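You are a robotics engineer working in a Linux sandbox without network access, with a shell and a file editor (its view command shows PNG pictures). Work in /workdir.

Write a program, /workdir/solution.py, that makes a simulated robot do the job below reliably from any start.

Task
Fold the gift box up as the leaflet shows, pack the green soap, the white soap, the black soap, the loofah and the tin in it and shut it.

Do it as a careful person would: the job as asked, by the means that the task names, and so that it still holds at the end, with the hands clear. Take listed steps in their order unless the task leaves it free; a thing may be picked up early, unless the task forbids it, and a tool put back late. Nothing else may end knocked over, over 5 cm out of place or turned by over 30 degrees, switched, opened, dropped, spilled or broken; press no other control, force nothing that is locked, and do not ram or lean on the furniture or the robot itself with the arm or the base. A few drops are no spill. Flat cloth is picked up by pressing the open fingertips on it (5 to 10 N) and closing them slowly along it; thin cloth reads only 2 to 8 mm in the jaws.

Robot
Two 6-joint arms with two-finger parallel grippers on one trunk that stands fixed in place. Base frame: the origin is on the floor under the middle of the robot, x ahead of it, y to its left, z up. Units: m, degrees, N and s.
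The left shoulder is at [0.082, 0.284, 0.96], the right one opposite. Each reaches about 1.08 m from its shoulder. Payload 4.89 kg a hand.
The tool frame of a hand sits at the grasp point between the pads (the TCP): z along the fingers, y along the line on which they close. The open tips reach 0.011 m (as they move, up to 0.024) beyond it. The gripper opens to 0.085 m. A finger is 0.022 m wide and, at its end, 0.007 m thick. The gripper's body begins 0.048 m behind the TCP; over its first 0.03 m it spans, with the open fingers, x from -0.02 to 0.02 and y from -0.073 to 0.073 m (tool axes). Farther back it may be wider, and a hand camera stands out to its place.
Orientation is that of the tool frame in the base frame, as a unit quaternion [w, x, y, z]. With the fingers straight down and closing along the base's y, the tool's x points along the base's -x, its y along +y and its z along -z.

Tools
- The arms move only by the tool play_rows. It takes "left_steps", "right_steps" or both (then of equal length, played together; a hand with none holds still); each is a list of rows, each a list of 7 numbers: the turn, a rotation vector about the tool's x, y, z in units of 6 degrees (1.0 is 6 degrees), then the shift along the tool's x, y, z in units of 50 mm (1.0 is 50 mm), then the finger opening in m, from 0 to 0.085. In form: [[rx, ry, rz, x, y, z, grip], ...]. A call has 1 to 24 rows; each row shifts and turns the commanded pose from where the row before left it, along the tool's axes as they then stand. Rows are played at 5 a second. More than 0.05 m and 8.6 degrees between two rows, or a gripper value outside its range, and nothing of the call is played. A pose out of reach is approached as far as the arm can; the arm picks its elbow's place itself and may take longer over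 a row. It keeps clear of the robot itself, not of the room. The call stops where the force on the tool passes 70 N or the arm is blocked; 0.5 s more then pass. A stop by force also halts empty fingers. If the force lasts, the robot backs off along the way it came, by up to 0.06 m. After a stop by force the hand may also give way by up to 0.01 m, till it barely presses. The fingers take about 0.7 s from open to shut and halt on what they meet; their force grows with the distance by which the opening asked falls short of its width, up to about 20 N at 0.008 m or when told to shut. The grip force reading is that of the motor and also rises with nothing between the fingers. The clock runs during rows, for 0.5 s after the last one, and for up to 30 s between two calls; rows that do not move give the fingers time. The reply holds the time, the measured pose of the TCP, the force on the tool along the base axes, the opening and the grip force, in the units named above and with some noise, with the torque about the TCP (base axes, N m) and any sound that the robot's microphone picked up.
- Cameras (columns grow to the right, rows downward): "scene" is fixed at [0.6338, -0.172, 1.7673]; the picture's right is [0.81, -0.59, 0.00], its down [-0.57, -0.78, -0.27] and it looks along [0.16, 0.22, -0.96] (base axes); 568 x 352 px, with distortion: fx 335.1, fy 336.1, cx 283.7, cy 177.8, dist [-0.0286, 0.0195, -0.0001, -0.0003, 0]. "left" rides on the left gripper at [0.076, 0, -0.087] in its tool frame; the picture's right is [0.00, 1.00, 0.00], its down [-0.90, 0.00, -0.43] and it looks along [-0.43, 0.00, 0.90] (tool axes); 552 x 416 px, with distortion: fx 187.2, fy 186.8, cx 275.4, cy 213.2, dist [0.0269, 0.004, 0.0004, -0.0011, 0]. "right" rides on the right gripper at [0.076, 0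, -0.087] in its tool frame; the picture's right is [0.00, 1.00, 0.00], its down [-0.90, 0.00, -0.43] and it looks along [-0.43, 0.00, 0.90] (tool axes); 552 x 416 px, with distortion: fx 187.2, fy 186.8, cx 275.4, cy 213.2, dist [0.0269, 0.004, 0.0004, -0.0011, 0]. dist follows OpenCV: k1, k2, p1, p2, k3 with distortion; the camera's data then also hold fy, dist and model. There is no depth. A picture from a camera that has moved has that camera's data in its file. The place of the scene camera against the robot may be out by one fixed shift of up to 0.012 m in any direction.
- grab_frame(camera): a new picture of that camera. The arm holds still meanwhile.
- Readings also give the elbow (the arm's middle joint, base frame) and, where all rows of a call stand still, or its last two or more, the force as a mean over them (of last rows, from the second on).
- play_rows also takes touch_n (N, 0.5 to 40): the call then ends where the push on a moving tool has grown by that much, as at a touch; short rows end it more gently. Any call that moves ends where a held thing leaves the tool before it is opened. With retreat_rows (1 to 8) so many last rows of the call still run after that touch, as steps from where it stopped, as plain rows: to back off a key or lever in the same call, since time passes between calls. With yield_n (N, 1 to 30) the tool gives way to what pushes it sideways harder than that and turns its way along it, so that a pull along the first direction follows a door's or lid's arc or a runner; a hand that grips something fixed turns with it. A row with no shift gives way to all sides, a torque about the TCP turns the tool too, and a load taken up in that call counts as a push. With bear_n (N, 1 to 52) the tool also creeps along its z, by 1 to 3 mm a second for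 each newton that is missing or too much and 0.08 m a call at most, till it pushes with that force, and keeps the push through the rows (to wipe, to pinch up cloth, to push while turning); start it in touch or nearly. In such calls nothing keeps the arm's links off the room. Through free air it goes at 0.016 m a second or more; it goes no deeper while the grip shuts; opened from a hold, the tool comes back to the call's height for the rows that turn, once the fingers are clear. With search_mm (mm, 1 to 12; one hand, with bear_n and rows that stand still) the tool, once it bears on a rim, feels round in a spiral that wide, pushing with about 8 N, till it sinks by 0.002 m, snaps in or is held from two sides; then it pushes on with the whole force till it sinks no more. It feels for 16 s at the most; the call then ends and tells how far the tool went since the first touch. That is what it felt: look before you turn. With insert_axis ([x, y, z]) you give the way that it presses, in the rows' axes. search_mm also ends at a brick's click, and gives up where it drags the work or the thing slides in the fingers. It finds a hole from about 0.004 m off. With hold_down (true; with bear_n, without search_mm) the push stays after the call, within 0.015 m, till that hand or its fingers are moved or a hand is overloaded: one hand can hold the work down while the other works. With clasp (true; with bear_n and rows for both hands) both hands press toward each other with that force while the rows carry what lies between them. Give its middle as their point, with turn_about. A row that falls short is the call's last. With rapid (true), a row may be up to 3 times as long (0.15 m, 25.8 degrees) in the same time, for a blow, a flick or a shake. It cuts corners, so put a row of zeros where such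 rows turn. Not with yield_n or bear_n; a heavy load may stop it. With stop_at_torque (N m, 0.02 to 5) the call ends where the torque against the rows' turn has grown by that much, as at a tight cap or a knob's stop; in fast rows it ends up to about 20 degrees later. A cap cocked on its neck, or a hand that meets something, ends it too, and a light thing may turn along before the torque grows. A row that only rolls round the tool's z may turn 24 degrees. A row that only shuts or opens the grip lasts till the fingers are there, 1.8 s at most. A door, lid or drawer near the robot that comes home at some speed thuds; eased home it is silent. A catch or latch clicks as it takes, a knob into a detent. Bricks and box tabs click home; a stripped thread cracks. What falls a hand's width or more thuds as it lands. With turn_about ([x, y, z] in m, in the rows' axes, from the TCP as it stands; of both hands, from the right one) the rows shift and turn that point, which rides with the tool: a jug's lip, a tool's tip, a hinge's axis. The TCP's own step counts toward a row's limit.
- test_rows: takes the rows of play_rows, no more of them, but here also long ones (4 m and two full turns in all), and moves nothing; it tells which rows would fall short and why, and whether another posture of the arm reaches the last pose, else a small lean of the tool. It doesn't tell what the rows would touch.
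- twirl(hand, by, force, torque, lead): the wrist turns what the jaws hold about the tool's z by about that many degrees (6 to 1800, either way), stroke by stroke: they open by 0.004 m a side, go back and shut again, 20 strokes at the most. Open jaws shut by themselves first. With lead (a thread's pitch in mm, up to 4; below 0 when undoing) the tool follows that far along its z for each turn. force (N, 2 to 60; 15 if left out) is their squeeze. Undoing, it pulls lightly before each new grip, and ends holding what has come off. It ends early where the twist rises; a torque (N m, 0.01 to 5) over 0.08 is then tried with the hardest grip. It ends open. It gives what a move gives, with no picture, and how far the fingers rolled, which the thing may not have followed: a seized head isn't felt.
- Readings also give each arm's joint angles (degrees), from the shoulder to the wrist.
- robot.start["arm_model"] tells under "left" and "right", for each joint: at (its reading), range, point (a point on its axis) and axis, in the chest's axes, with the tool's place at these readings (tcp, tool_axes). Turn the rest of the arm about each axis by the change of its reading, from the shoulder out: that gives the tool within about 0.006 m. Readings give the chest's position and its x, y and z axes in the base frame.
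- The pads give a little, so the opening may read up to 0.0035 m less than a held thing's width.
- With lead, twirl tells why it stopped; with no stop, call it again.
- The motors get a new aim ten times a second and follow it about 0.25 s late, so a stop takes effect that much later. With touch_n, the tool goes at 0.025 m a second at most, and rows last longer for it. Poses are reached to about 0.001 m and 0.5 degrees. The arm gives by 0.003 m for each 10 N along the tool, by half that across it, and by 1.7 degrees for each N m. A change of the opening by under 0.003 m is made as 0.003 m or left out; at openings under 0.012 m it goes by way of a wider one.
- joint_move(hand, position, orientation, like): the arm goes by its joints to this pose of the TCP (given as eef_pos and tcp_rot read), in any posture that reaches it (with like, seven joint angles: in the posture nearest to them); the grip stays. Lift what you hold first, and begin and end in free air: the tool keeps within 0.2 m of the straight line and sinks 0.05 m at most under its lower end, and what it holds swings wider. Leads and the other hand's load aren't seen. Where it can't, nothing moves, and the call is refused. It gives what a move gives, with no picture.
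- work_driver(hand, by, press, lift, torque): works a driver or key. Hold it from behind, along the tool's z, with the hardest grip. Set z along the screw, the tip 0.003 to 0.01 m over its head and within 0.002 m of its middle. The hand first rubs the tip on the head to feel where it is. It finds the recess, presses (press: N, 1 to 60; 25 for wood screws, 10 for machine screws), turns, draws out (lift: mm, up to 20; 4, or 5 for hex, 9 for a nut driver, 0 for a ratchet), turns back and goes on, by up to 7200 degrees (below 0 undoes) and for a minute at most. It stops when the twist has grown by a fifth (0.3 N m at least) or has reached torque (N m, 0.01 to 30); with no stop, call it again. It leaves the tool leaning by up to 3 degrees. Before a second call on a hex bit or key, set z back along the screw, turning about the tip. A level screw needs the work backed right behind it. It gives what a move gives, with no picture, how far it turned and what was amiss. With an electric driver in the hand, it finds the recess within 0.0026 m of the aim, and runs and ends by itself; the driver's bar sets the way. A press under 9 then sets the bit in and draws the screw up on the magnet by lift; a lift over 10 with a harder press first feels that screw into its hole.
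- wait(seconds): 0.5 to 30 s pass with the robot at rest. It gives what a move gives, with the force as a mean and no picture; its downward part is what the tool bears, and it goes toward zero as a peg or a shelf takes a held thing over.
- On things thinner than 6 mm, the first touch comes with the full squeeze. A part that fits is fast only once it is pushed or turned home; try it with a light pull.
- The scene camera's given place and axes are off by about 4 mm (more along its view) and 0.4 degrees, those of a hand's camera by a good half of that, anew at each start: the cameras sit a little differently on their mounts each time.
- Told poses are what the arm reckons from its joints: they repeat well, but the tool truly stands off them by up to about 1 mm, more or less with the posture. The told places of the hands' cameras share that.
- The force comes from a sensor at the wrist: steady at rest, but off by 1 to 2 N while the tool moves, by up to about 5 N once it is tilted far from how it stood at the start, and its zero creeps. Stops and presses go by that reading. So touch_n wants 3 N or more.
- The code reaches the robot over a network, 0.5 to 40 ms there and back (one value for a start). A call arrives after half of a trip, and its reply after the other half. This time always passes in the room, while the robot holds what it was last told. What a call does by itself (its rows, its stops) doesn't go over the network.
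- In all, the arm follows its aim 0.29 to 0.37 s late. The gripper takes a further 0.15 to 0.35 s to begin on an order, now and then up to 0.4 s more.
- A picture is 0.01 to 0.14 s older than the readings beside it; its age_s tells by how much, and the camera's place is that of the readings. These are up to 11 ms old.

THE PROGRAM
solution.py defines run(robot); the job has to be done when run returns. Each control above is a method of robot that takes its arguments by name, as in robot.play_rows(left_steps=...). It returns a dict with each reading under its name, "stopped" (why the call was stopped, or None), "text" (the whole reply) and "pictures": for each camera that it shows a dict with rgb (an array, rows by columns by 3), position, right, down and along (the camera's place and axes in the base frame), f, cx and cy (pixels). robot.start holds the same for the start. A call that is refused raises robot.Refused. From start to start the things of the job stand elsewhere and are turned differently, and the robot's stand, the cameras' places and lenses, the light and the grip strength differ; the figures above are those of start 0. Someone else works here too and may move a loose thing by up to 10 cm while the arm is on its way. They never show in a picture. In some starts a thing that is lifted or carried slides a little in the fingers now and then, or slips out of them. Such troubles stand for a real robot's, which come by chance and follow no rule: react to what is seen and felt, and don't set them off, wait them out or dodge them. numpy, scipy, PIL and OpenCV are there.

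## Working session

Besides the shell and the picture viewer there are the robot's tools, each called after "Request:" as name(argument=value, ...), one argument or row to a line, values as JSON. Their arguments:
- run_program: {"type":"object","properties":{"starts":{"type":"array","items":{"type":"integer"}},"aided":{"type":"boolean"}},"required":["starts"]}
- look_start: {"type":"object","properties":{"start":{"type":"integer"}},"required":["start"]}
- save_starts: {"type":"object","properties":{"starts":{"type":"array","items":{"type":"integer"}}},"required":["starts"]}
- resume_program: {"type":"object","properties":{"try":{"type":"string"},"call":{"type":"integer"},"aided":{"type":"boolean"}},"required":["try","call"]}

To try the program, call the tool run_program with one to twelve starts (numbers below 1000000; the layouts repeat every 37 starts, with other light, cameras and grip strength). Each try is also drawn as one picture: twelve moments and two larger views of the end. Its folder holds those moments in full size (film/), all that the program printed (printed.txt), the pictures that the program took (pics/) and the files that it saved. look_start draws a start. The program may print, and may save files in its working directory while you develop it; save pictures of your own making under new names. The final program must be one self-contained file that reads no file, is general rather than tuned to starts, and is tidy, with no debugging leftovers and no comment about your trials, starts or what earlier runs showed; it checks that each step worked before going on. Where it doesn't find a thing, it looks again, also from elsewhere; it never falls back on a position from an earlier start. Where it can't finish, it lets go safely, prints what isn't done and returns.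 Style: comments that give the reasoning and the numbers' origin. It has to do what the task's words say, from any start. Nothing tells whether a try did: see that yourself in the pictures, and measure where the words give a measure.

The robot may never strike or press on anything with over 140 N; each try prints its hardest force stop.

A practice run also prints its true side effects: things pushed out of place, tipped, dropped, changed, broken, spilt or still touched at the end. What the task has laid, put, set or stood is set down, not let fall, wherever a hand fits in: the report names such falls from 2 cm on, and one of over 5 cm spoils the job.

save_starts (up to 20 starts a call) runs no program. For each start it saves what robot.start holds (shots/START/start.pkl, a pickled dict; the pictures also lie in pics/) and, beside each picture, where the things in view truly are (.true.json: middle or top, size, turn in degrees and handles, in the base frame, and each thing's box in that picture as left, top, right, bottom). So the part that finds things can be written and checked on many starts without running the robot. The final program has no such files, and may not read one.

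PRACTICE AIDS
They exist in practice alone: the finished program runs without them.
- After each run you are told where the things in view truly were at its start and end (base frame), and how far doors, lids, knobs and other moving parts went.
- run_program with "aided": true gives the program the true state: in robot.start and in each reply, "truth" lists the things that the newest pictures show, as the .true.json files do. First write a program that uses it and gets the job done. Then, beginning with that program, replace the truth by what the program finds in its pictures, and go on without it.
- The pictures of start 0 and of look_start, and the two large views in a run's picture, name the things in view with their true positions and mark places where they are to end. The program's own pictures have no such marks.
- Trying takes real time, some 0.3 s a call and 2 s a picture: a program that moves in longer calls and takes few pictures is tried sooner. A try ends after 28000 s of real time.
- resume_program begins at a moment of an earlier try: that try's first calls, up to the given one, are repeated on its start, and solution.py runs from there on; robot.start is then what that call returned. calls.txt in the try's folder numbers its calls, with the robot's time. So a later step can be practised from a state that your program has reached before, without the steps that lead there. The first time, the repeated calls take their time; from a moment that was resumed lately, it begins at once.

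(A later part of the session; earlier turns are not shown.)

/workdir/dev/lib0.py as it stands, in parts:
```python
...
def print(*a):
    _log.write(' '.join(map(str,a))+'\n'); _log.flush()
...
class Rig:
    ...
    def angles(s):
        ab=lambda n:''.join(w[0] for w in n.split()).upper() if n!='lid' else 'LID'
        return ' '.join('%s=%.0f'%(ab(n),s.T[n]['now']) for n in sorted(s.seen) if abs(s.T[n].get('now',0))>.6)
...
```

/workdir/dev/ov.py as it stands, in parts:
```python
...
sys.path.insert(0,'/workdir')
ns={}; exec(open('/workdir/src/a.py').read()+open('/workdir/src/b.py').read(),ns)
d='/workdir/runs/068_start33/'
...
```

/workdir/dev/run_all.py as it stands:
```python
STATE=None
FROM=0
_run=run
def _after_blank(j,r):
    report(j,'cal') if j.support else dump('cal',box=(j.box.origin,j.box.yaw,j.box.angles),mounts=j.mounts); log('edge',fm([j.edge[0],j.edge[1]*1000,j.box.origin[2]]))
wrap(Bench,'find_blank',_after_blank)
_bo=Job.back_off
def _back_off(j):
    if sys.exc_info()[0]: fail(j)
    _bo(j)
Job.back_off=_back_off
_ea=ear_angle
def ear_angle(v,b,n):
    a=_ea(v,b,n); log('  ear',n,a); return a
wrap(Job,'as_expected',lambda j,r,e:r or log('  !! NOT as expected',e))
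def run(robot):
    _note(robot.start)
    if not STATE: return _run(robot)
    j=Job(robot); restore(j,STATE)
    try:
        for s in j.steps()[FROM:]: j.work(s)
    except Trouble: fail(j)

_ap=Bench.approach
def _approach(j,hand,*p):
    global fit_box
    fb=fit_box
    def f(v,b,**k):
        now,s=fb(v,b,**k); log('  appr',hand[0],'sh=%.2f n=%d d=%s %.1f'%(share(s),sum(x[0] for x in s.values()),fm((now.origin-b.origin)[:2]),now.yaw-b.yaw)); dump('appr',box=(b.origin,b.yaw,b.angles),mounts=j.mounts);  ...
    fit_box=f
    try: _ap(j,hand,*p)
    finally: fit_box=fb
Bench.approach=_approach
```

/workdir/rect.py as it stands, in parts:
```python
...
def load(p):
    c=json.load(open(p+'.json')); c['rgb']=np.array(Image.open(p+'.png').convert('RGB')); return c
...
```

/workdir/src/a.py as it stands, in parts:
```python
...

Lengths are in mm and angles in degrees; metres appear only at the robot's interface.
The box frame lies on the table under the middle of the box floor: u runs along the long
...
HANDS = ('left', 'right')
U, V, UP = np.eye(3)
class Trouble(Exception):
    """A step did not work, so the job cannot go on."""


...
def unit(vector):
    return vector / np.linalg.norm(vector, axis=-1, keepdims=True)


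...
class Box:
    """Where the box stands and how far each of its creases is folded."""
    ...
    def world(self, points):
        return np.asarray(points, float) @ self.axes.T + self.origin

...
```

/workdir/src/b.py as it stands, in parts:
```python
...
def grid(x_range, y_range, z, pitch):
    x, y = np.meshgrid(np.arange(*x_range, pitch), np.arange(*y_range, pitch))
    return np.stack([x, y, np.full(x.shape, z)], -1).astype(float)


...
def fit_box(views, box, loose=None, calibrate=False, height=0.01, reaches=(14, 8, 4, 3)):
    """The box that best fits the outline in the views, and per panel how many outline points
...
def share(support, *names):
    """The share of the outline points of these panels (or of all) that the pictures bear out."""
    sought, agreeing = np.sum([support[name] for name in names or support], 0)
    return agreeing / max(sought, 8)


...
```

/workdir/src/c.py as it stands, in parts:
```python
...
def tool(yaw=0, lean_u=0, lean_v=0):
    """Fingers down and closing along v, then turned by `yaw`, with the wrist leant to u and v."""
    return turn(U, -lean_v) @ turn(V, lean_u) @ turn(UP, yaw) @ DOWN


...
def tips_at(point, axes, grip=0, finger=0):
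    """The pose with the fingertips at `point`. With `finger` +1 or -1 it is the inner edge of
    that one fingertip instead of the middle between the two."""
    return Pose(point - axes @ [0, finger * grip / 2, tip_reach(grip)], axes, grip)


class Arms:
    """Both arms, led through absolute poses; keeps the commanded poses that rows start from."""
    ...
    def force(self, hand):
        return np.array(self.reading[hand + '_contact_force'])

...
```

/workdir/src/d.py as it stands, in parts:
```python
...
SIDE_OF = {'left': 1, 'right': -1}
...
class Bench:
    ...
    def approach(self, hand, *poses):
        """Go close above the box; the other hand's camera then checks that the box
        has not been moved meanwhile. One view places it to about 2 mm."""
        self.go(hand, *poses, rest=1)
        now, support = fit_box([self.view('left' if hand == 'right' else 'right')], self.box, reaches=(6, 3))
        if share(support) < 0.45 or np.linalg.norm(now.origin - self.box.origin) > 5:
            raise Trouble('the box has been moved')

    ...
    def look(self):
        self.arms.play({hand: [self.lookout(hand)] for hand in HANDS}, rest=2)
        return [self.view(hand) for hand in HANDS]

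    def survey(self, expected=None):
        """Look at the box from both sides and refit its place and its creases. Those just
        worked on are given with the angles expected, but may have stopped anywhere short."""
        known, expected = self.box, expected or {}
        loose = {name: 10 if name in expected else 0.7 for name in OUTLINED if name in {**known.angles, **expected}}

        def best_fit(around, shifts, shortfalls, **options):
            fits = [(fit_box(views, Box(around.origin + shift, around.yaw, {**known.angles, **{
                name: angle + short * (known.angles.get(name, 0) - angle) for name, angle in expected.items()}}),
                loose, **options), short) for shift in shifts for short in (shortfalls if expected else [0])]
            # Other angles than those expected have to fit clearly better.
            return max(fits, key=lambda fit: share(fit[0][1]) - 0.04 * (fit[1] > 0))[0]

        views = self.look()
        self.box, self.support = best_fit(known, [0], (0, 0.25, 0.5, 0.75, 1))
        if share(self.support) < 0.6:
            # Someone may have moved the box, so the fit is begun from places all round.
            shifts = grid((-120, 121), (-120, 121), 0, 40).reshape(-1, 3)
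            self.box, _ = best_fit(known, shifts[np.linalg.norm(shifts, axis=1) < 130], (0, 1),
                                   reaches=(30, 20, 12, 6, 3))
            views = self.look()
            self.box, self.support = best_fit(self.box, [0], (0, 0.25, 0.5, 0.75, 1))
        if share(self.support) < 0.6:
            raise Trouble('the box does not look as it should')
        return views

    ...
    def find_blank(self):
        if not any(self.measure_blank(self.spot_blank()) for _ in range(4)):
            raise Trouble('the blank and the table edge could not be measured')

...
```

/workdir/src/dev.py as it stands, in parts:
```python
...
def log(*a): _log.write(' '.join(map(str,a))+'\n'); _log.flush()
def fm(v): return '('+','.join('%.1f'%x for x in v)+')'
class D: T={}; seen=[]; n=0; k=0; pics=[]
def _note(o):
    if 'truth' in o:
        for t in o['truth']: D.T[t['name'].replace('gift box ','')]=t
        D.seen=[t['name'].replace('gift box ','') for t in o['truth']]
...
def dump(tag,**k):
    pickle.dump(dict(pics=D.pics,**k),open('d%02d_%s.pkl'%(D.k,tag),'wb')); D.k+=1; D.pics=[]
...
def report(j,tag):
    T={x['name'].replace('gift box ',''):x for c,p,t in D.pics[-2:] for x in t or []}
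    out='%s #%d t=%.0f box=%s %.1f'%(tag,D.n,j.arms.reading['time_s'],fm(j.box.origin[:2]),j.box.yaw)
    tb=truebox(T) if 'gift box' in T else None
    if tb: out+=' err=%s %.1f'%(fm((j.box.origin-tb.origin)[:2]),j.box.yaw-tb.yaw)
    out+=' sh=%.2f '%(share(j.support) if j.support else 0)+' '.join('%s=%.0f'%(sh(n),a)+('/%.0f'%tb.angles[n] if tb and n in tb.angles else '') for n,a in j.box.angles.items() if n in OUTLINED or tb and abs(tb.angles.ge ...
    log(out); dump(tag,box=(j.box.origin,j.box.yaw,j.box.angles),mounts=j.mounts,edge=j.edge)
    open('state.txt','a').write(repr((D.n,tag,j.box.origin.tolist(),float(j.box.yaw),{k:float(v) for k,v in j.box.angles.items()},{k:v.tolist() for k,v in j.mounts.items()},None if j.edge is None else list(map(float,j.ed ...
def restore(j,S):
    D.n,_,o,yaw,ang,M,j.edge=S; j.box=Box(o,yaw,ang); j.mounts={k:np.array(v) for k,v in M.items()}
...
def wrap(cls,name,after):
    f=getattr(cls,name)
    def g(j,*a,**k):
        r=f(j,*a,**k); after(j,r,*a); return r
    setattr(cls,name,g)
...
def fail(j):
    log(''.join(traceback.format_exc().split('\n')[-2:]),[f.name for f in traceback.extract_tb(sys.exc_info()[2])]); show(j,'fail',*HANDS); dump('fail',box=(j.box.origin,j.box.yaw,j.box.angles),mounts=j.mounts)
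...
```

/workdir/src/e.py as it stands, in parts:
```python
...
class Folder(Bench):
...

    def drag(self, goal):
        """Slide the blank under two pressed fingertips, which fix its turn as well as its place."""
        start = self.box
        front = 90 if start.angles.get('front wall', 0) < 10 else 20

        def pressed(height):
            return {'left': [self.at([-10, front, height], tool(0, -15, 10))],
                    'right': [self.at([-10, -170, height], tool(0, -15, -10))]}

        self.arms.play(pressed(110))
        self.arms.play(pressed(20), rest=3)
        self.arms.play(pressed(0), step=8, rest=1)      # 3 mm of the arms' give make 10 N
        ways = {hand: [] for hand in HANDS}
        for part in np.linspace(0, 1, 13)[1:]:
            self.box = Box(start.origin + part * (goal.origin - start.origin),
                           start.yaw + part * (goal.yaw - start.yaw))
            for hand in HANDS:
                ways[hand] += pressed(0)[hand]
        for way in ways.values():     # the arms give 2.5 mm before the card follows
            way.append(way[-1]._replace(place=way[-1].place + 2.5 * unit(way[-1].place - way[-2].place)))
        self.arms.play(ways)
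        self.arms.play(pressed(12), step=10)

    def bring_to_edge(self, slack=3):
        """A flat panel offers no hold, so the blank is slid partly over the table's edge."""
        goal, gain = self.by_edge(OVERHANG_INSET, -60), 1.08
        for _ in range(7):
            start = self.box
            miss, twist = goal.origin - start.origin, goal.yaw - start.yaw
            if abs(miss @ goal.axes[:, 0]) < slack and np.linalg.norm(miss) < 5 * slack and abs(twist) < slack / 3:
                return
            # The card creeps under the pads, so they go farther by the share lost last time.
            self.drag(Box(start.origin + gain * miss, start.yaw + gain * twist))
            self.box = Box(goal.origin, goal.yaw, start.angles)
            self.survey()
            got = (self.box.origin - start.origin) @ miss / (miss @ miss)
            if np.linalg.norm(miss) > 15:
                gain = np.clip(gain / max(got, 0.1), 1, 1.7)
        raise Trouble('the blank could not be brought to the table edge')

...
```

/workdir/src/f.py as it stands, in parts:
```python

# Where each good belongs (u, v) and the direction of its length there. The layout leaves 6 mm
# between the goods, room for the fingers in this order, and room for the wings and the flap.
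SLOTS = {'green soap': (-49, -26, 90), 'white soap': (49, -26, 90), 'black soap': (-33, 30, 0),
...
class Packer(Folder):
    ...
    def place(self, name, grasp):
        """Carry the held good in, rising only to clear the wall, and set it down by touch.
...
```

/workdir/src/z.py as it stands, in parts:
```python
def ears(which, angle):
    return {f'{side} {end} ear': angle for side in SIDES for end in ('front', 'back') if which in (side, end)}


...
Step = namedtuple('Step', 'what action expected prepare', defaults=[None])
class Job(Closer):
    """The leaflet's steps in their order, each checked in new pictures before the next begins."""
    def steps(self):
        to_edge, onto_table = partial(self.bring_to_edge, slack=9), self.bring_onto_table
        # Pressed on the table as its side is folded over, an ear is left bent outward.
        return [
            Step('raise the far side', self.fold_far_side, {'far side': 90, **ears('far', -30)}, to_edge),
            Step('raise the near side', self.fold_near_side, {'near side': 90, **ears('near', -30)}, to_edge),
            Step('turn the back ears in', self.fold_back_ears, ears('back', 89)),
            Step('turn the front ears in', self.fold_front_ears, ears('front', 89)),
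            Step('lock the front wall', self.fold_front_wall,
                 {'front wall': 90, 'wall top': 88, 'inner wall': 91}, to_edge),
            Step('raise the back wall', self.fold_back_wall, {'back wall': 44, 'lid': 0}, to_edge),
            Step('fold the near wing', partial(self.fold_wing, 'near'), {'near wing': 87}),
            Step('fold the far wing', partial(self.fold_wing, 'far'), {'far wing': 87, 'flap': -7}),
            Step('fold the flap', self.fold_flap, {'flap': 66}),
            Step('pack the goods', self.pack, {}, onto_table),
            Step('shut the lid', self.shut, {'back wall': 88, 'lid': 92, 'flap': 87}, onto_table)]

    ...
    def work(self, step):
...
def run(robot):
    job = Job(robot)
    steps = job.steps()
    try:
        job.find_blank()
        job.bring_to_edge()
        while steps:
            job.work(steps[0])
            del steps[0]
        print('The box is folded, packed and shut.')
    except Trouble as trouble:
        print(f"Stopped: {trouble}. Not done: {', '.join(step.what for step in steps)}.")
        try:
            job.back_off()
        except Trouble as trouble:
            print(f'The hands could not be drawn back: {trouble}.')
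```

```bash
cd /workdir && python3 - <<'E'
import re
p='src/e.py'; s=open(p).read()
a=s.index('    def drag(self, goal):'); b=s.index('    def bring_to_edge')
s=s[:a]+'''    def drag(self, goal):
        """Slide the blank under two pressed fingertips, which fix its turn as well as its place."""
        start = self.box
        spots = {'left': [-10, 130 if start.angles.get('front wall', 0) < 10 else 20, 0], 'right': [-10, -200, 0]}
        # A press brakes the turn about that finger, so the one that has less far to go presses less.
        # The leaning tips touch at a height of 6 mm, and each mm of the arms' give makes 2 N.
        travel = {hand: np.linalg.norm(goal.world(spot) - start.world(spot)) for hand, spot in spots.items()}
        pressed = {hand: 3 - 4 * travel[hand] / max(travel.values()) for hand in HANDS}

        def over(box, hand, height):
            return tips_at(box.world(spots[hand]) + (pressed[hand] + height) * UP,
                           box.axes @ tool(0, -15, 10 * SIDE_OF[hand]))

        self.arms.play({hand: [over(start, hand, 110)] for hand in HANDS})
        self.arms.play({hand: [over(start, hand, 20)] for hand in HANDS}, rest=3)
        self.arms.play({hand: [over(start, hand, 0)] for hand in HANDS}, step=8, rest=1)
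        stages = [Box(start.origin + part * (goal.origin - start.origin), start.yaw + part * (goal.yaw - start.yaw))
                  for part in np.linspace(0, 1, 13)[1:]]
        ways = {hand: [over(stage, hand, 0) for stage in stages] for hand in HANDS}
        for way in ways.values():     # the arms give 2.5 mm before the card follows
            way.append(way[-1]._replace(place=way[-1].place + 2.5 * unit(way[-1].place - way[-2].place)))
        self.arms.play(ways)
        self.arms.play({hand: [over(goal, hand, 13)] for hand in HANDS}, step=10)

'''+s[b:]
open(p,'w').write(s)
p='src/z.py'; s=open(p).read()
s=s.replace("""            Step('raise the far side', self.fold_far_side, {'far side': 90, **ears('far', -30)}, to_edge),""",
"""            Step('slide the blank to the table edge', self.bring_to_edge, {}),
            Step('raise the far side', self.fold_far_side, {'far side': 90, **ears('far', -30)}, to_edge),""")
s=s.replace("        job.bring_to_edge()\n","")
open(p,'w').write(s)
p='src/d.py'; s=open(p).read()
s=s.replace('''        def best_fit(around, shifts, shortfalls, **options):
            fits = [(fit_box(views, Box(around.origin + shift, around.yaw, {**known.angles, **{
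                name: angle + short * (known.angles.get(name, 0) - angle) for name, angle in expected.items()}}),
                loose, **options), short) for shift in shifts for short in (shortfalls if expected else [0])]
''','''        def best_fit(places, shortfalls=(0, 0.25, 0.5, 0.75, 1), **options):
            fits = [(fit_box(views, Box(place.origin, place.yaw, {**known.angles, **{
                name: angle + short * (known.angles.get(name, 0) - angle) for name, angle in expected.items()}}),
                loose, **options), short) for place in places for short in (shortfalls if expected else [0])]
''')
s=s.replace('''        self.box, self.support = best_fit(known, [0], (0, 0.25, 0.5, 0.75, 1))
        if share(self.support) < 0.6:
            # Someone may have moved the box, so the fit is begun from places all round.
            shifts = grid((-120, 121), (-120, 121), 0, 40).reshape(-1, 3)
            self.box, _ = best_fit(known, shifts[np.linalg.norm(shifts, axis=1) < 130], (0, 1),
                                   reaches=(30, 20, 12, 6, 3))
            views = self.look()
            self.box, self.support = best_fit(self.box, [0], (0, 0.25, 0.5, 0.75, 1))
''','''        self.box, self.support = best_fit([known])
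        if share(self.support) < 0.6:
            # The box may have slipped or been moved, so the fit is begun from places all round.
            places = [Box(known.origin + shift, known.yaw + twist) for twist in (0, -20, 20)
                      for shift in grid((-120, 121), (-120, 121), 0, 40).reshape(-1, 3) if np.linalg.norm(shift) < 130]
            self.box, _ = best_fit(places, (0, 1), reaches=(30, 20, 12, 6, 3))
            views = self.look()
            self.box, self.support = best_fit([self.box])
''')
open(p,'w').write(s)
E
cat > src/run.py <<'E'
STATE=None
FROM=0
def _after_blank(j,r):
    dump('cal',box=(j.box.origin,j.box.yaw,j.box.angles),mounts=j.mounts); log('edge',fm([j.edge[0],j.edge[1]*1000,j.box.origin[2]]))
wrap(Bench,'find_blank',_after_blank)
def run(robot):
    _note(robot.start)
    j=Job(robot); j.find_blank()
    inner=Arms.play
    def play(s,ways,*a,**k):
        r=inner(s,ways,*a,**k)
        if len(ways)==2 and (len(ways['left'])>5 or k.get('step')==8): log('   F',*[fm(s.force(h)) for h in HANDS])
        return r
    Arms.play=play
    try: j.bring_to_edge()
    except Trouble: fail(j)
E
./B && cat > dev/drags.sh <<'E'
for d in runs/$1*; do echo -n "${d#runs/}: "; python3 - "$d" <<'P'
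import sys,re,pickle
d=sys.argv[1]
b=pickle.load(open(d+'/d00_cal.pkl','rb'))['box']
out='(%.0f,%.0f) %.0f'%(b[0][0],b[0][1],b[1])
for l in open(d+'/log.txt'):
    if l.startswith('look'):
        m=re.search(r'box=\((.*?),(.*?)\) (\S+)',l); out+=' > (%.0f,%.0f) %.1f'%tuple(map(float,m.groups()))
    elif '!!' in l or 'Trouble' in l: out+=l[:100]
    elif l.startswith(('FS','  appr')): break
print(out)
P
done
E
```

```text
(no output)
```

Request:
run_program(
  starts=[4,26,33,7,18],
  aided=true,
)

```text
start 4: the program ran to its end; ended at 47 s after 35 calls; force stops 0; side effects: none; picture: runs/078_start4/film.png
truly, at the start (base frame, m): gift box middle [0.791, -0.031, 0.741], turned 152.0 degrees; green soap middle [0.741, 0.231, 0.758], turned -73.0 degrees; gift box inside top [0.79, -0.033, 0.743], turned 152.0 degrees; white soap middle [0.827, 0.251, 0.758], turned -84.0 degrees; black soap middle [0.913, 0.272, 0.758], turned -72.0 degrees; loofah middle [0.857, 0.344, 0.758], turned -77.0 degrees; tin middle [0.759, 0.321, 0.758], turned -77.0 degrees; gift box right back ear middle [0.642, -0.059, 0.741], turned to 0.0 degrees (shut 90.0, open 0.0); gift box right lid wing middle [0.608, -0.145, 0.741], turned to 0.0 degrees (shut 90.0, open 0.0); gift box right side middle [0.685, 0.024, 0.741], turned to 0.0 degrees (shut 90.0, open 0.0); gift box back wall middle [0.747, -0.115, 0.741], turned to -0.0 degrees (shut 90.0, open 0.0); gift box lid middle [0.706, -0.193, 0.741], turned to -0.0 degrees (shut 90.0, open 0.0); gift box lid flap middle [0.667, -0.268, 0.741], turned to 0.0 degrees (shut 90.0, open 0.0); gift box right front ear middle [0.73, 0.11, 0.741], turned to -0.0 degrees (shut 90.0, open 0.0); gift box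 front wall middle [0.835, 0.053, 0.741], turned to -0.0 degrees (shut 90.0, open 0.0); gift box left lid wing middle [0.801, -0.246, 0.741], turned to 0.0 degrees (shut 90.0, open 0.0)
truly, at the end (base frame, m): gift box middle [0.685, -0.062, 0.742], turned -180.0 degrees; green soap middle [0.741, 0.231, 0.758], turned -73.0 degrees; gift box inside top [0.685, -0.063, 0.743], turned -180.0 degrees; white soap middle [0.827, 0.251, 0.758], turned -84.0 degrees; black soap middle [0.913, 0.272, 0.758], turned -72.0 degrees; loofah middle [0.857, 0.344, 0.758], turned -77.0 degrees; tin middle [0.759, 0.321, 0.758], turned -77.0 degrees; gift box inner wall middle [0.684, 0.084, 0.742], turned to 0.0 degrees (shut 90.0, open 0.0); gift box lid middle [0.687, -0.245, 0.741], turned to 0.0 degrees (shut 90.0, open 0.0); gift box wall top middle [0.684, 0.059, 0.742], turned to -0.0 degrees (shut 90.0, open 0.0); gift box back wall middle [0.686, -0.156, 0.742], turned to -0.0 degrees (shut 90.0, open 0.0); gift box front wall middle [0.684, 0.033, 0.742], turned to -0.0 degrees (shut 90.0, open 0.0); gift box left lid wing middle [0.795, -0.247, 0.742], turned to 0.1 degrees (shut 90.0, open 0.0); gift box lid flap middle [0.687, -0.329, 0.742], turned to 0.0 degrees (shut 90.0, open 0.0); gift box left front ear middle [0.803, 0.036, 0.742], turned to 0.0 degrees (shut 90.0, open 0.0); gift box left back ear middle [0.805, -0.154, 0.742], turned to 0.0 degrees (shut 90.0, open 0.0)
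truly, parts that move: gift box right back ear turns from 90 (shut) to 0 (open) degrees: 0 at the start, 0 to 0 on the way, 0 at the end; gift box right lid wing turns from 90 (shut) to 0 (open) degrees: 0 at the start, 0 to 0 on the way, 0 at the end; gift box right side turns from 90 (shut) to 0 (open) degrees: 0 at the start, 0 to 0 on the way, 0 at the end; gift box back wall turns from 90 (shut) to 0 (open) degrees: -0 at the start, -0 to -0 on the way, -0 at the end; gift box lid turns from 90 (shut) to 0 (open) degrees: -0 at the start, -0 to -0 on the way, 0 at the end; gift box lid flap turns from 90 (shut) to 0 (open) degrees: 0 at the start, 0 to 0 on the way, 0 at the end; gift box right front ear turns from 90 (shut) to 0 (open) degrees: -0 at the start, -0 to -0 on the way, 0 at the end; gift box front wall turns from 90 (shut) to 0 (open) degrees: -0 at the start, -0 to -0 on the way, -0 at the end

start 26: the program ran to its end; ended at 47 s after 35 calls; force stops 0; side effects: none; picture: runs/078_start26/film.png
truly, at the start (base frame, m): gift box middle [0.844, -0.024, 0.741], turned 148.0 degrees; green soap middle [0.749, 0.271, 0.758], turned -99.0 degrees; gift box inside top [0.843, -0.025, 0.743], turned 148.0 degrees; white soap middle [0.835, 0.252, 0.758], turned -110.0 degrees; black soap middle [0.921, 0.232, 0.758], turned -98.0 degrees; loofah middle [0.902, 0.322, 0.758], turned -103.0 degrees; tin middle [0.805, 0.344, 0.758], turned -103.0 degrees; gift box right lid wing middle [0.652, -0.122, 0.741], turned to 0.0 degrees (shut 90.0, open 0.0); gift box right back ear middle [0.693, -0.039, 0.741], turned to 0.0 degrees (shut 90.0, open 0.0); gift box lid flap middle [0.7, -0.25, 0.741], turned to 0.0 degrees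 (shut 90.0, open 0.0); gift box lid middle [0.745, -0.179, 0.741], turned to -0.0 degrees (shut 90.0, open 0.0); gift box back wall middle [0.793, -0.103, 0.741], turned to -0.0 degrees (shut 90.0, open 0.0); gift box right side middle [0.743, 0.04, 0.741], turned to 0.0 degrees (shut 90.0, open 0.0); gift box left lid wing middle [0.836, -0.239, 0.741], turned to 0.0 degrees (shut 90.0, open 0.0)
truly, at the end (base frame, m): gift box middle [0.734, -0.062, 0.742], turned -180.0 degrees; green soap middle [0.749, 0.271, 0.758], turned -99.0 degrees; gift box inside top [0.734, -0.063, 0.743], turned -180.0 degrees; white soap middle [0.835, 0.252, 0.758], turned -110.0 degrees; black soap middle [0.921, 0.232, 0.758], turned -98.0 degrees; loofah middle [0.902, 0.322, 0.758], turned -103.0 degrees; tin middle [0.805, 0.344, 0.758], turned -103.0 degrees; gift box lid middle [0.735, -0.245, 0.742], turned to 0.0 degrees (shut 90.0, open 0.0); gift box inner wall middle [0.733, 0.084, 0.741], turned to 0.0 degrees (shut 90.0, open 0.0); gift box wall top middle [0.733, 0.059, 0.742], turned to -0.0 degrees (shut 90.0, open 0.0); gift box back wall middle [0.735, -0.156, 0.742], turned to -0.0 degrees (shut 90.0, open 0.0); gift box front wall middle [0.734, 0.033, 0.742], turned to -0.0 degrees (shut 90.0, open 0.0); gift box left lid wing middle [0.844, -0.247, 0.742], turned to 0.1 degrees (shut 90.0, open 0.0); gift box lid flap middle [0.736, -0.329, 0.742], turned to 0.0 degrees (shut 90.0, open 0.0); gift box left back ear middle [0.854, -0.155, 0.742], turned to 0.0 degrees (shut 90.0, open 0.0); gift box right lid wing middle [0.626, -0.248, 0.742], turned to 0.0 degrees (shut 90.0, open 0.0)
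truly, parts that move: gift box right lid wing turns from 90 (shut) to 0 (open) degrees: 0 at the start, 0 to 0 on the way, 0 at the end; gift box right back ear turns from 90 (shut) to 0 (open) degrees: 0 at the start, 0 to 0 on the way, 0 at the end; gift box lid flap turns from 90 (shut) to 0 (open) degrees: 0 at the start, 0 to 0 on the way, 0 at the end; gift box lid turns from 90 (shut) to 0 (open) degrees: -0 at the start, -0 to -0 on the way, 0 at the end; gift box back wall turns from 90 (shut) to 0 (open) degrees: -0 at the start, -0 to -0 on the way, -0 at the end; gift box right side turns from 90 (shut) to 0 (open) degrees: 0 at the start, 0 to 0 on the way, 0 at the end; gift box left lid wing turns from 90 (shut) to 0 (open) degrees: 0 at the start, 0 to 0.1 on the way, 0.1 at the end; gift box right front ear turns from 90 (shut) to 0 (open) degrees: -0 at the start, -0 to -0 on the way, 0 at the end

start 33: the program ran to its end; ended at 48 s after 35 calls; force stops 0; side effects: none; picture: runs/078_start33/film.png
truly, at the start (base frame, m): gift box middle [0.797, -0.054, 0.741], turned 150.0 degrees; green soap middle [0.725, 0.26, 0.758], turned -98.0 degrees; gift box inside top [0.796, -0.056, 0.743], turned 150.0 degrees; white soap middle [0.811, 0.243, 0.758], turned -109.0 degrees; black soap middle [0.897, 0.225, 0.758], turned -97.0 degrees; loofah middle [0.877, 0.314, 0.758], turned -102.0 degrees; tin middle [0.779, 0.334, 0.758], turned -102.0 degrees; gift box right lid wing middle [0.609, -0.159, 0.741], turned to 0.0 degrees (shut 90.0, open 0.0); gift box right back ear middle [0.647, -0.075, 0.741], turned to 0.0 degrees (shut 90.0, open 0.0); gift box lid middle [0.704, -0.212, 0.741], turned to -0.0 degrees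 (shut 90.0, open 0.0); gift box lid flap middle [0.662, -0.285, 0.741], turned to 0.0 degrees (shut 90.0, open 0.0); gift box back wall middle [0.75, -0.136, 0.741], turned to -0.0 degrees (shut 90.0, open 0.0); gift box right side middle [0.695, 0.006, 0.741], turned to 0.0 degrees (shut 90.0, open 0.0); gift box left lid wing middle [0.797, -0.27, 0.741], turned to 0.0 degrees (shut 90.0, open 0.0)
truly, at the end (base frame, m): gift box middle [0.686, -0.062, 0.742], turned -180.0 degrees; green soap middle [0.725, 0.26, 0.758], turned -98.0 degrees; gift box inside top [0.686, -0.063, 0.743], turned -180.0 degrees; white soap middle [0.811, 0.243, 0.758], turned -109.0 degrees; black soap middle [0.897, 0.225, 0.758], turned -97.0 degrees; loofah middle [0.877, 0.314, 0.758], turned -102.0 degrees; tin middle [0.779, 0.334, 0.758], turned -102.0 degrees; gift box lid middle [0.687, -0.245, 0.741], turned to 0.0 degrees (shut 90.0, open 0.0); gift box inner wall middle [0.685, 0.084, 0.742], turned to 0.0 degrees (shut 90.0, open 0.0); gift box wall top middle [0.685, 0.058, 0.742], turned to -0.0 degrees (shut 90.0, open 0.0); gift box back wall middle [0.686, -0.156, 0.742], turned to -0.0 degrees (shut 90.0, open 0.0); gift box front wall middle [0.685, 0.033, 0.742], turned to -0.0 degrees (shut 90.0, open 0.0); gift box left lid wing middle [0.796, -0.247, 0.742], turned to 0.1 degrees (shut 90.0, open 0.0); gift box lid flap middle [0.688, -0.33, 0.742], turned to 0.0 degrees (shut 90.0, open 0.0); gift box left back ear middle [0.805, -0.154, 0.742], turned to 0.0 degrees (shut 90.0, open 0.0); gift box right lid wing middle [0.578, -0.249, 0.742], turned to 0.0 degrees (shut 90.0, open 0.0)
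truly, parts that move: gift box right lid wing turns from 90 (shut) to 0 (open) degrees: 0 at the start, 0 to 0 on the way, 0 at the end; gift box right back ear turns from 90 (shut) to 0 (open) degrees: 0 at the start, 0 to 0 on the way, 0 at the end; gift box lid turns from 90 (shut) to 0 (open) degrees: -0 at the start, -0 to -0 on the way, 0 at the end; gift box lid flap turns from 90 (shut) to 0 (open) degrees: 0 at the start, 0 to 0 on the way, 0 at the end; gift box back wall turns from 90 (shut) to 0 (open) degrees: -0 at the start, -0 to -0 on the way, -0 at the end; gift box right side turns from 90 (shut) to 0 (open) degrees: 0 at the start, 0 to 0 on the way, 0 at the end; gift box left lid wing turns from 90 (shut) to 0 (open) degrees: 0 at the start, 0 to 0.1 on the way, 0.1 at the end; gift box right front ear turns from 90 (shut) to 0 (open) degrees: -0 at the start, -0 to -0 on the way, 0 at the end

start 7: the program ran to its end; ended at 48 s after 35 calls; force stops 0; side effects: none; picture: runs/078_start7/film.png
truly, at the start (base frame, m): gift box middle [0.784, -0.012, 0.741], turned -153.0 degrees; green soap middle [0.763, 0.256, 0.758], turned -91.0 degrees; gift box inside top [0.785, -0.014, 0.743], turned -153.0 degrees; white soap middle [0.85, 0.249, 0.758], turned -102.0 degrees; black soap middle [0.938, 0.242, 0.758], turned -90.0 degrees; loofah middle [0.907, 0.327, 0.758], turned -95.0 degrees; tin middle [0.807, 0.335, 0.758], turned -95.0 degrees; gift box right side middle [0.677, -0.066, 0.741], turned to 0.0 degrees (shut 90.0, open 0.0); gift box right front ear middle [0.634, 0.021, 0.741], turned to -0.0 degrees (shut 90.0, open 0.0); gift box right back ear middle [0.719, -0.149, 0.741], turned to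 0.0 degrees (shut 90.0, open 0.0); gift box front wall middle [0.742, 0.072, 0.741], turned to -0.0 degrees (shut 90.0, open 0.0); gift box wall top middle [0.73, 0.095, 0.741], turned to -0.0 degrees (shut 90.0, open 0.0); gift box inner wall middle [0.719, 0.118, 0.741], turned to 0.0 degrees (shut 90.0, open 0.0); gift box right lid wing middle [0.77, -0.228, 0.741], turned to 0.0 degrees (shut 90.0, open 0.0); gift box back wall middle [0.826, -0.097, 0.741], turned to -0.0 degrees (shut 90.0, open 0.0)
truly, at the end (base frame, m): gift box middle [0.685, -0.061, 0.742], turned 180.0 degrees; green soap middle [0.763, 0.256, 0.758], turned -91.0 degrees; gift box inside top [0.685, -0.062, 0.743], turned 180.0 degrees; white soap middle [0.85, 0.249, 0.758], turned -102.0 degrees; black soap middle [0.938, 0.242, 0.758], turned -90.0 degrees; loofah middle [0.907, 0.327, 0.758], turned -95.0 degrees; tin middle [0.807, 0.335, 0.758], turned -95.0 degrees; gift box inner wall middle [0.686, 0.085, 0.742], turned to 0.0 degrees (shut 90.0, open 0.0); gift box lid middle [0.685, -0.244, 0.741], turned to 0.0 degrees (shut 90.0, open 0.0); gift box wall top middle [0.686, 0.059, 0.742], turned to -0.0 degrees (shut 90.0, open 0.0); gift box back wall middle [0.685, -0.155, 0.742], turned to -0.0 degrees (shut 90.0, open 0.0); gift box front wall middle [0.686, 0.034, 0.742], turned to -0.0 degrees (shut 90.0, open 0.0); gift box left lid wing middle [0.793, -0.247, 0.742], turned to 0.0 degrees (shut 90.0, open 0.0); gift box lid flap middle [0.684, -0.329, 0.742], turned to 0.0 degrees (shut 90.0, open 0.0); gift box left back ear middle [0.804, -0.155, 0.742], turned to 0.0 degrees (shut 90.0, open 0.0); gift box left front ear middle [0.805, 0.035, 0.742], turned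 to 0.0 degrees (shut 90.0, open 0.0)
truly, parts that move: gift box right side turns from 90 (shut) to 0 (open) degrees: 0 at the start, 0 to 0 on the way, 0 at the end; gift box right front ear turns from 90 (shut) to 0 (open) degrees: -0 at the start, -0 to -0 on the way, 0 at the end; gift box right back ear turns from 90 (shut) to 0 (open) degrees: 0 at the start, 0 to 0 on the way, 0 at the end; gift box front wall turns from 90 (shut) to 0 (open) degrees: -0 at the start, -0 to -0 on the way, -0 at the end; gift box wall top turns from 90 (shut) to 0 (open) degrees: -0 at the start, -0 to -0 on the way, -0 at the end; gift box inner wall turns from 90 (shut) to 0 (open) degrees: 0 at the start, 0 to 0.1 on the way, 0 at the end; gift box right lid wing turns from 90 (shut) to 0 (open) degrees: 0 at the start, 0 to 0 on the way, 0 at the end; gift box back wall turns from 90 (shut) to 0 (open) degrees: -0 at the start, -0 to -0 on the way, -0 at the end

start 18: the program ran to its end; ended at 36 s after 27 calls; force stops 0; side effects: none; picture: runs/078_start18/film.png
truly, at the start (base frame, m): gift box middle [0.844, -0.014, 0.741], turned 178.0 degrees; green soap middle [0.769, 0.252, 0.758], turned -90.0 degrees; gift box inside top [0.844, -0.016, 0.743], turned 178.0 degrees; white soap middle [0.857, 0.245, 0.758], turned -101.0 degrees; black soap middle [0.944, 0.238, 0.758], turned -89.0 degrees; loofah middle [0.913, 0.324, 0.758], turned -94.0 degrees; tin middle [0.813, 0.332, 0.758], turned -94.0 degrees; gift box right back ear middle [0.721, -0.103, 0.741], turned to 0.0 degrees (shut 90.0, open 0.0); gift box right side middle [0.725, -0.009, 0.741], turned to 0.0 degrees (shut 90.0, open 0.0); gift box right lid wing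 middle [0.727, -0.196, 0.741], turned to 0.0 degrees (shut 90.0, open 0.0); gift box right front ear middle [0.729, 0.087, 0.741], turned to -0.0 degrees (shut 90.0, open 0.0); gift box back wall middle [0.84, -0.108, 0.741], turned to -0.0 degrees (shut 90.0, open 0.0); gift box lid middle [0.836, -0.197, 0.741], turned to 0.0 degrees (shut 90.0, open 0.0); gift box lid flap middle [0.833, -0.282, 0.741], turned to 0.0 degrees (shut 90.0, open 0.0); gift box front wall middle [0.847, 0.08, 0.741], turned to -0.0 degrees (shut 90.0, open 0.0)
truly, at the end (base frame, m): gift box middle [0.686, -0.061, 0.742], turned -179.0 degrees; green soap middle [0.769, 0.252, 0.758], turned -90.0 degrees; gift box inside top [0.686, -0.063, 0.743], turned -179.0 degrees; white soap middle [0.857, 0.245, 0.758], turned -101.0 degrees; black soap middle [0.944, 0.238, 0.758], turned -89.0 degrees; loofah middle [0.913, 0.324, 0.758], turned -94.0 degrees; tin middle [0.813, 0.332, 0.758], turned -94.0 degrees; gift box inner wall middle [0.684, 0.084, 0.742], turned to 0.1 degrees (shut 90.0, open 0.0); gift box wall top middle [0.685, 0.059, 0.742], turned to -0.0 degrees (shut 90.0, open 0.0); gift box lid middle [0.688, -0.245, 0.741], turned to 0.0 degrees (shut 90.0, open 0.0); gift box back wall middle [0.687, -0.156, 0.742], turned to -0.0 degrees (shut 90.0, open 0.0); gift box front wall middle [0.685, 0.033, 0.742], turned to 0.0 degrees (shut 90.0, open 0.0); gift box left lid wing middle [0.797, -0.246, 0.742], turned to 0.1 degrees (shut 90.0, open 0.0); gift box lid flap middle [0.689, -0.329, 0.742], turned to 0.0 degrees (shut 90.0, open 0.0); gift box left front ear middle [0.804, 0.037, 0.742], turned to 0.0 degrees (shut 90.0, open 0.0); gift box right lid wing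 middle [0.579, -0.249, 0.742], turned to 0.0 degrees (shut 90.0, open 0.0)
truly, parts that move: gift box right back ear turns from 90 (shut) to 0 (open) degrees: 0 at the start, 0 to 0 on the way, 0 at the end; gift box right side turns from 90 (shut) to 0 (open) degrees: 0 at the start, 0 to 0 on the way, 0 at the end; gift box right lid wing turns from 90 (shut) to 0 (open) degrees: 0 at the start, 0 to 0 on the way, 0 at the end; gift box right front ear turns from 90 (shut) to 0 (open) degrees: -0 at the start, -0 to -0 on the way, 0 at the end; gift box back wall turns from 90 (shut) to 0 (open) degrees: -0 at the start, -0 to -0 on the way, -0 at the end; gift box lid turns from 90 (shut) to 0 (open) degrees: 0 at the start, 0 to 0 on the way, 0 at the end; gift box lid flap turns from 90 (shut) to 0 (open) degrees: 0 at the start, 0 to 0 on the way, 0 at the end; gift box front wall turns from 90 (shut) to 0 (open) degrees: -0 at the start, -0 to -0 on the way, 0 at the end
```

```bash
cd /workdir && bash dev/drags.sh 078; grep -h ' F ' runs/078_start4/log.txt runs/078_start7/log.txt | head -20
```

```text
078_start18: (843,-13) -2 > (686,-60) 0.8
078_start26: (843,-23) -32 > (750,-58) -3.9 > (734,-61) 0.6
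078_start33: (797,-54) -31 > (696,-59) -3.4 > (686,-61) 0.2
078_start4: (791,-31) -28 > (695,-59) -2.7 > (685,-61) 0.5
078_start7: (784,-12) 27 > (688,-62) 2.2 > (686,-60) -0.1
   F (-1.7,0.6,8.0) (-1.5,-0.2,9.5)
   F (4.0,-1.0,8.1) (0.4,3.7,8.8)
   F (0.0,0.2,8.1) (-1.2,-0.4,7.7)
   F (4.1,0.5,7.9) (-2.0,3.4,7.9)
   F (0.5,-0.5,2.9) (-2.8,-0.2,11.6)
   F (2.0,2.0,4.4) (5.2,-0.5,12.7)
   F (-0.3,0.1,4.8) (-2.3,-0.4,12.8)
   F (0.0,-0.9,3.7) (4.4,-1.2,11.5)
```

```bash
cd /workdir && cp dev/run_all.py src/run.py && cut -c1-70 runs/074_start7/state.txt | head -14 && cat > src/run.py <<'E'
STATE=None
FROM=0
def run(robot):
    _note(robot.start)
    j=Job(robot); restore(j,STATE)
    j.box=Box(j.box.origin+[45,-70,0],j.box.yaw+17,j.box.angles)
    _bo=Job.back_off
    def _back_off(j):
        if sys.exc_info()[0]: fail(j)
        _bo(j)
    Job.back_off=_back_off
    t=time.time()
    try:
        for s in j.steps()[FROM:FROM+1]: j.work(s)
    except Trouble: fail(j)
    log('real',time.time()-t)
E
```

```text
(27, 'look', [688.311874053367, -60.75652457719462, 740.5833623546714]
(35, 'look', [686.6310103878354, -59.74216423185663, 740.5821590150072
(52, 'FS', [686.0671870520023, -60.45127205258081, 740.583827188621], 
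(64, 'NS', [688.3259744164477, -61.01809600476925, 740.5852389683605],
(79, 'NBE', [688.980327588163, -60.74754714571021, 740.588692341087], 
(96, 'NFE', [689.3483230028488, -61.21300154494234, 740.5904996384163]
(129, 'FW', [690.6266977776249, -61.70315815238977, 740.5904586264551]
(141, 'BW', [692.2830784535239, -61.06749778666502, 740.5901975912014]
(158, 'NWG', [692.7161044284576, -62.233264603540704, 740.591031647138
(175, 'FWG', [694.1233991371398, -62.96459336217701, 740.5910574641979
(192, 'FL', [694.4134301627511, -58.88791904588642, 740.590565670633],
(202, 'look', [739.4859179529207, 9.970910583210417, 740.5904504505307
(227, 'look', [739.6193765441926, 10.082435516223068, 740.590246249319
(252, 'look', [739.5070825135894, 9.930128064152457, 740.5902700874061
```

```bash
cd /workdir && ./B 074_start7 64 3
```

```text
(no output)
```

Request:
resume_program(
  try="074_start7",
  call=64,
  aided=true,
)

```text
start 7: the program ran to its end; ended at 203 s after 27 calls; force stops 0; side effects: none; picture: runs/079_start7/film.png
truly, at the start (base frame, m): gift box middle [0.784, -0.012, 0.741], turned -153.0 degrees; green soap middle [0.763, 0.256, 0.758], turned -91.0 degrees; gift box inside top [0.785, -0.014, 0.743], turned -153.0 degrees; white soap middle [0.85, 0.249, 0.758], turned -102.0 degrees; black soap middle [0.938, 0.242, 0.758], turned -90.0 degrees; loofah middle [0.907, 0.327, 0.758], turned -95.0 degrees; tin middle [0.807, 0.335, 0.758], turned -95.0 degrees; gift box right side middle [0.677, -0.066, 0.741], turned to 0.0 degrees (shut 90.0, open 0.0); gift box right front ear middle [0.634, 0.021, 0.741], turned to -0.0 degrees (shut 90.0, open 0.0); gift box right back ear middle [0.719, -0.149, 0.741], turned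 to 0.0 degrees (shut 90.0, open 0.0); gift box front wall middle [0.742, 0.072, 0.741], turned to -0.0 degrees (shut 90.0, open 0.0); gift box wall top middle [0.73, 0.095, 0.741], turned to -0.0 degrees (shut 90.0, open 0.0); gift box inner wall middle [0.719, 0.118, 0.741], turned to 0.0 degrees (shut 90.0, open 0.0); gift box right lid wing middle [0.77, -0.228, 0.741], turned to 0.0 degrees (shut 90.0, open 0.0); gift box back wall middle [0.826, -0.097, 0.741], turned to -0.0 degrees (shut 90.0, open 0.0)
truly, at the end (base frame, m): gift box middle [0.688, -0.061, 0.742], turned -180.0 degrees; green soap middle [0.763, 0.256, 0.758], turned -91.0 degrees; gift box inside top [0.688, -0.063, 0.743], turned -180.0 degrees; white soap middle [0.85, 0.249, 0.758], turned -102.0 degrees; black soap middle [0.938, 0.242, 0.758], turned -90.0 degrees; loofah middle [0.907, 0.327, 0.758], turned -95.0 degrees; tin middle [0.807, 0.335, 0.758], turned -95.0 degrees; gift box inner wall middle [0.688, 0.084, 0.742], turned to 0.0 degrees (shut 90.0, open 0.0); gift box lid middle [0.689, -0.245, 0.742], turned to -0.0 degrees (shut 90.0, open 0.0); gift box wall top middle [0.688, 0.059, 0.742], turned to 0.1 degrees (shut 90.0, open 0.0); gift box left back ear middle [0.762, -0.13, 0.766], turned to 89.3 degrees (shut 90.0, open 0.0); gift box back wall middle [0.689, -0.156, 0.742], turned to 0.0 degrees (shut 90.0, open 0.0); gift box front wall middle [0.688, 0.033, 0.742], turned to 0.1 degrees (shut 90.0, open 0.0); gift box right back ear middle [0.616, -0.13, 0.766], turned to 89.9 degrees (shut 90.0, open 0.0); gift box left front ear middle [0.799, 0.033, 0.763], turned to -25.3 degrees (shut 90.0, open 0.0); gift box left lid wing middle [0.798, -0.247, 0.742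], turned to 0.0 degrees (shut 90.0, open 0.0)
truly, parts that move: gift box right side turns from 90 (shut) to 0 (open) degrees: 0 at the start, 0 to 152.8 on the way, 86.2 at the end; gift box right front ear turns from 90 (shut) to 0 (open) degrees: -0 at the start, -52.9 to -0 on the way, -27.2 at the end; gift box right back ear turns from 90 (shut) to 0 (open) degrees: 0 at the start, -52.9 to 154.2 on the way, 89.9 at the end; gift box front wall turns from 90 (shut) to 0 (open) degrees: -0 at the start, -0 to 0.1 on the way, 0.1 at the end; gift box wall top turns from 90 (shut) to 0 (open) degrees: -0 at the start, -0 to 0.1 on the way, 0.1 at the end; gift box inner wall turns from 90 (shut) to 0 (open) degrees: 0 at the start, 0 to 0 on the way, 0 at the end; gift box right lid wing turns from 90 (shut) to 0 (open) degrees: 0 at the start, 0 to 0 on the way, 0 at the end; gift box back wall turns from 90 (shut) to 0 (open) degrees: -0 at the start, -0 to 0.1 on the way, 0 at the end
Trying to turn the back ears in: the box has been moved.
```

```bash
cd /workdir && cut -c1-200 runs/079*/log.txt | head -20; cat runs/079*/printed.txt | head -5
```

```text
<run_path>.Trouble: the box has been moved ['work', 'fold_back_ears', 'pin', 'approach']
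  fail #66 l p=(45.4,44.6,54.5) F=(1.0,-0.2,1.2) w=0.0 r p=(-57.4,-66.4,159.4) F=(0.2,0.3,0.2) w=84.7 FBE=-25 FFE=-25
NBE #76 t=164 box=(688.4,-60.8) 0.2 err=(0.2,0.5) 0.1 sh=0.80 FS=91 FFE=-30/-25 FBE=89/-25 NS=91 NBE=89/-27
NBE #91 t=203 box=(688.6,-60.5) 0.3 err=(0.1,0.8) 0.0 sh=0.90 FS=88 FFE=-30/-25 NS=87
real 143.6740276813507
Trying to turn the back ears in: the box has been moved.
```

```bash
cd /workdir && cp dev/run_all.py src/run.py && python3 - <<'E'
def sub(p,a,b):
    s=open(p).read(); assert a in s,(p,a); open(p,'w').write(s.replace(a,b))
sub('src/a.py','"""A step did not work, so the job cannot go on."""','"""Something that was seen or felt shows that a step did not work."""')
sub('src/f.py','''The layout leaves 6 mm
# between the goods, room for the fingers in this order, and room for the wings and the flap.''','''This leaves at least 6 mm
# between the goods, room for the fingers in this order, and room for the wings and the flap.''')
sub('src/d.py','''        """Go close above the box; the other hand's camera then checks that the box
        has not been moved meanwhile. One view places it to about 2 mm."""''','''        """Go close above the box; the other hand's camera then checks that the box has not
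        been moved meanwhile. One view places it to about 2 mm."""''')
sub('src/a.py','''Lengths are in mm and angles''','''The flat blank is found by its outline and slid partly over the table's edge, where a finger
gets under its walls. One hand then holds the box down while the other folds each panel past
its final angle, since card springs back. The left hand packs the goods, and both shut the lid.

Lengths are in mm and angles''')
E
./B final && wc -l solution.py && (python3 -m pyflakes solution.py 2>&1 | head; awk 'length>120{print FILENAME": "FNR": "length}' solution.py; grep -n -i -E 'truth|pickle|open\(|trial|start [0-9]|debug' solution.py; python3 - <<'E'
import ast,re
s=open('/workdir/solution.py').read(); t=ast.parse(s)
names=set()
for n in ast.walk(t):
    if isinstance(n,(ast.FunctionDef,ast.ClassDef)): names.add(n.name)
    if isinstance(n,ast.Name) and isinstance(n.ctx,ast.Store): names.add(n.id)
    if isinstance(n,ast.Attribute) and isinstance(n.ctx,ast.Store): names.add(n.attr)
    if isinstance(n,ast.alias): names.add((n.asname or n.name))
print([n for n in names if len(re.findall(r'\b%s\b'%n,s))<2])
E
grep -n 'self.support' solution.py)
```

```text
1543 solution.py
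python3.13: No module named pyflakes
273:        trial, errors = unpack(state)
274:        points = np.split(carry(trial, np.concatenate([m.panel for m in marks]), np.concatenate(
['run']
629:        self.box = self.edge = self.support = None
706:        self.box, self.support = best_fit([known])
707:        if share(self.support) < 0.6:
713:            self.box, self.support = best_fit([self.box])
714:        if share(self.support) < 0.6:
```

```bash
cd /workdir && sed -i 's/self.box = self.edge = self.support = None/self.box = self.edge = None/; s/self\.support/support/g' src/d.py && sed -i 's/\btrial\b/candidate/g' src/b.py && sed -i 's/share(j.support) if j.support else 0/D.share/; s/class D: T={};/class D: share=0; T={};/' src/dev.py && cat >> src/dev.py <<'E'
_share=share
def share(s,*n):
    D.share=_share(s,*n); return D.share
E
sed -i "s/report(j,'cal') if j.support else dump/dump/" src/run.py dev/run_all.py && ./B && ./B final && awk 'length>120{print FNR": "length}' solution.py; sed -n 695,717p solution.py; cp solution.py dev/final_v1.py
```

```text
        known, expected = self.box, expected or {}
        loose = {name: 10 if name in expected else 0.7 for name in OUTLINED if name in {**known.angles, **expected}}

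        def best_fit(places, shortfalls=(0, 0.25, 0.5, 0.75, 1), **options):
            fits = [(fit_box(views, Box(place.origin, place.yaw, {**known.angles, **{
                name: angle + short * (known.angles.get(name, 0) - angle) for name, angle in expected.items()}}),
                loose, **options), short) for place in places for short in (shortfalls if expected else [0])]
            # Other angles than those expected have to fit clearly better.
            return max(fits, key=lambda fit: share(fit[0][1]) - 0.04 * (fit[1] > 0))[0]

        views = self.look()
        self.box, support = best_fit([known])
        if share(support) < 0.6:
            # The box may have slipped or been moved, so the fit is begun from places all round.
            places = [Box(known.origin + shift, known.yaw + twist) for twist in (0, -20, 20)
                      for shift in grid((-120, 121), (-120, 121), 0, 40).reshape(-1, 3) if np.linalg.norm(shift) < 130]
            self.box, _ = best_fit(places, (0, 1), reaches=(30, 20, 12, 6, 3))
            views = self.look()
            self.box, support = best_fit([self.box])
        if share(support) < 0.6:
            raise Trouble('the box does not look as it should')
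        return views
```

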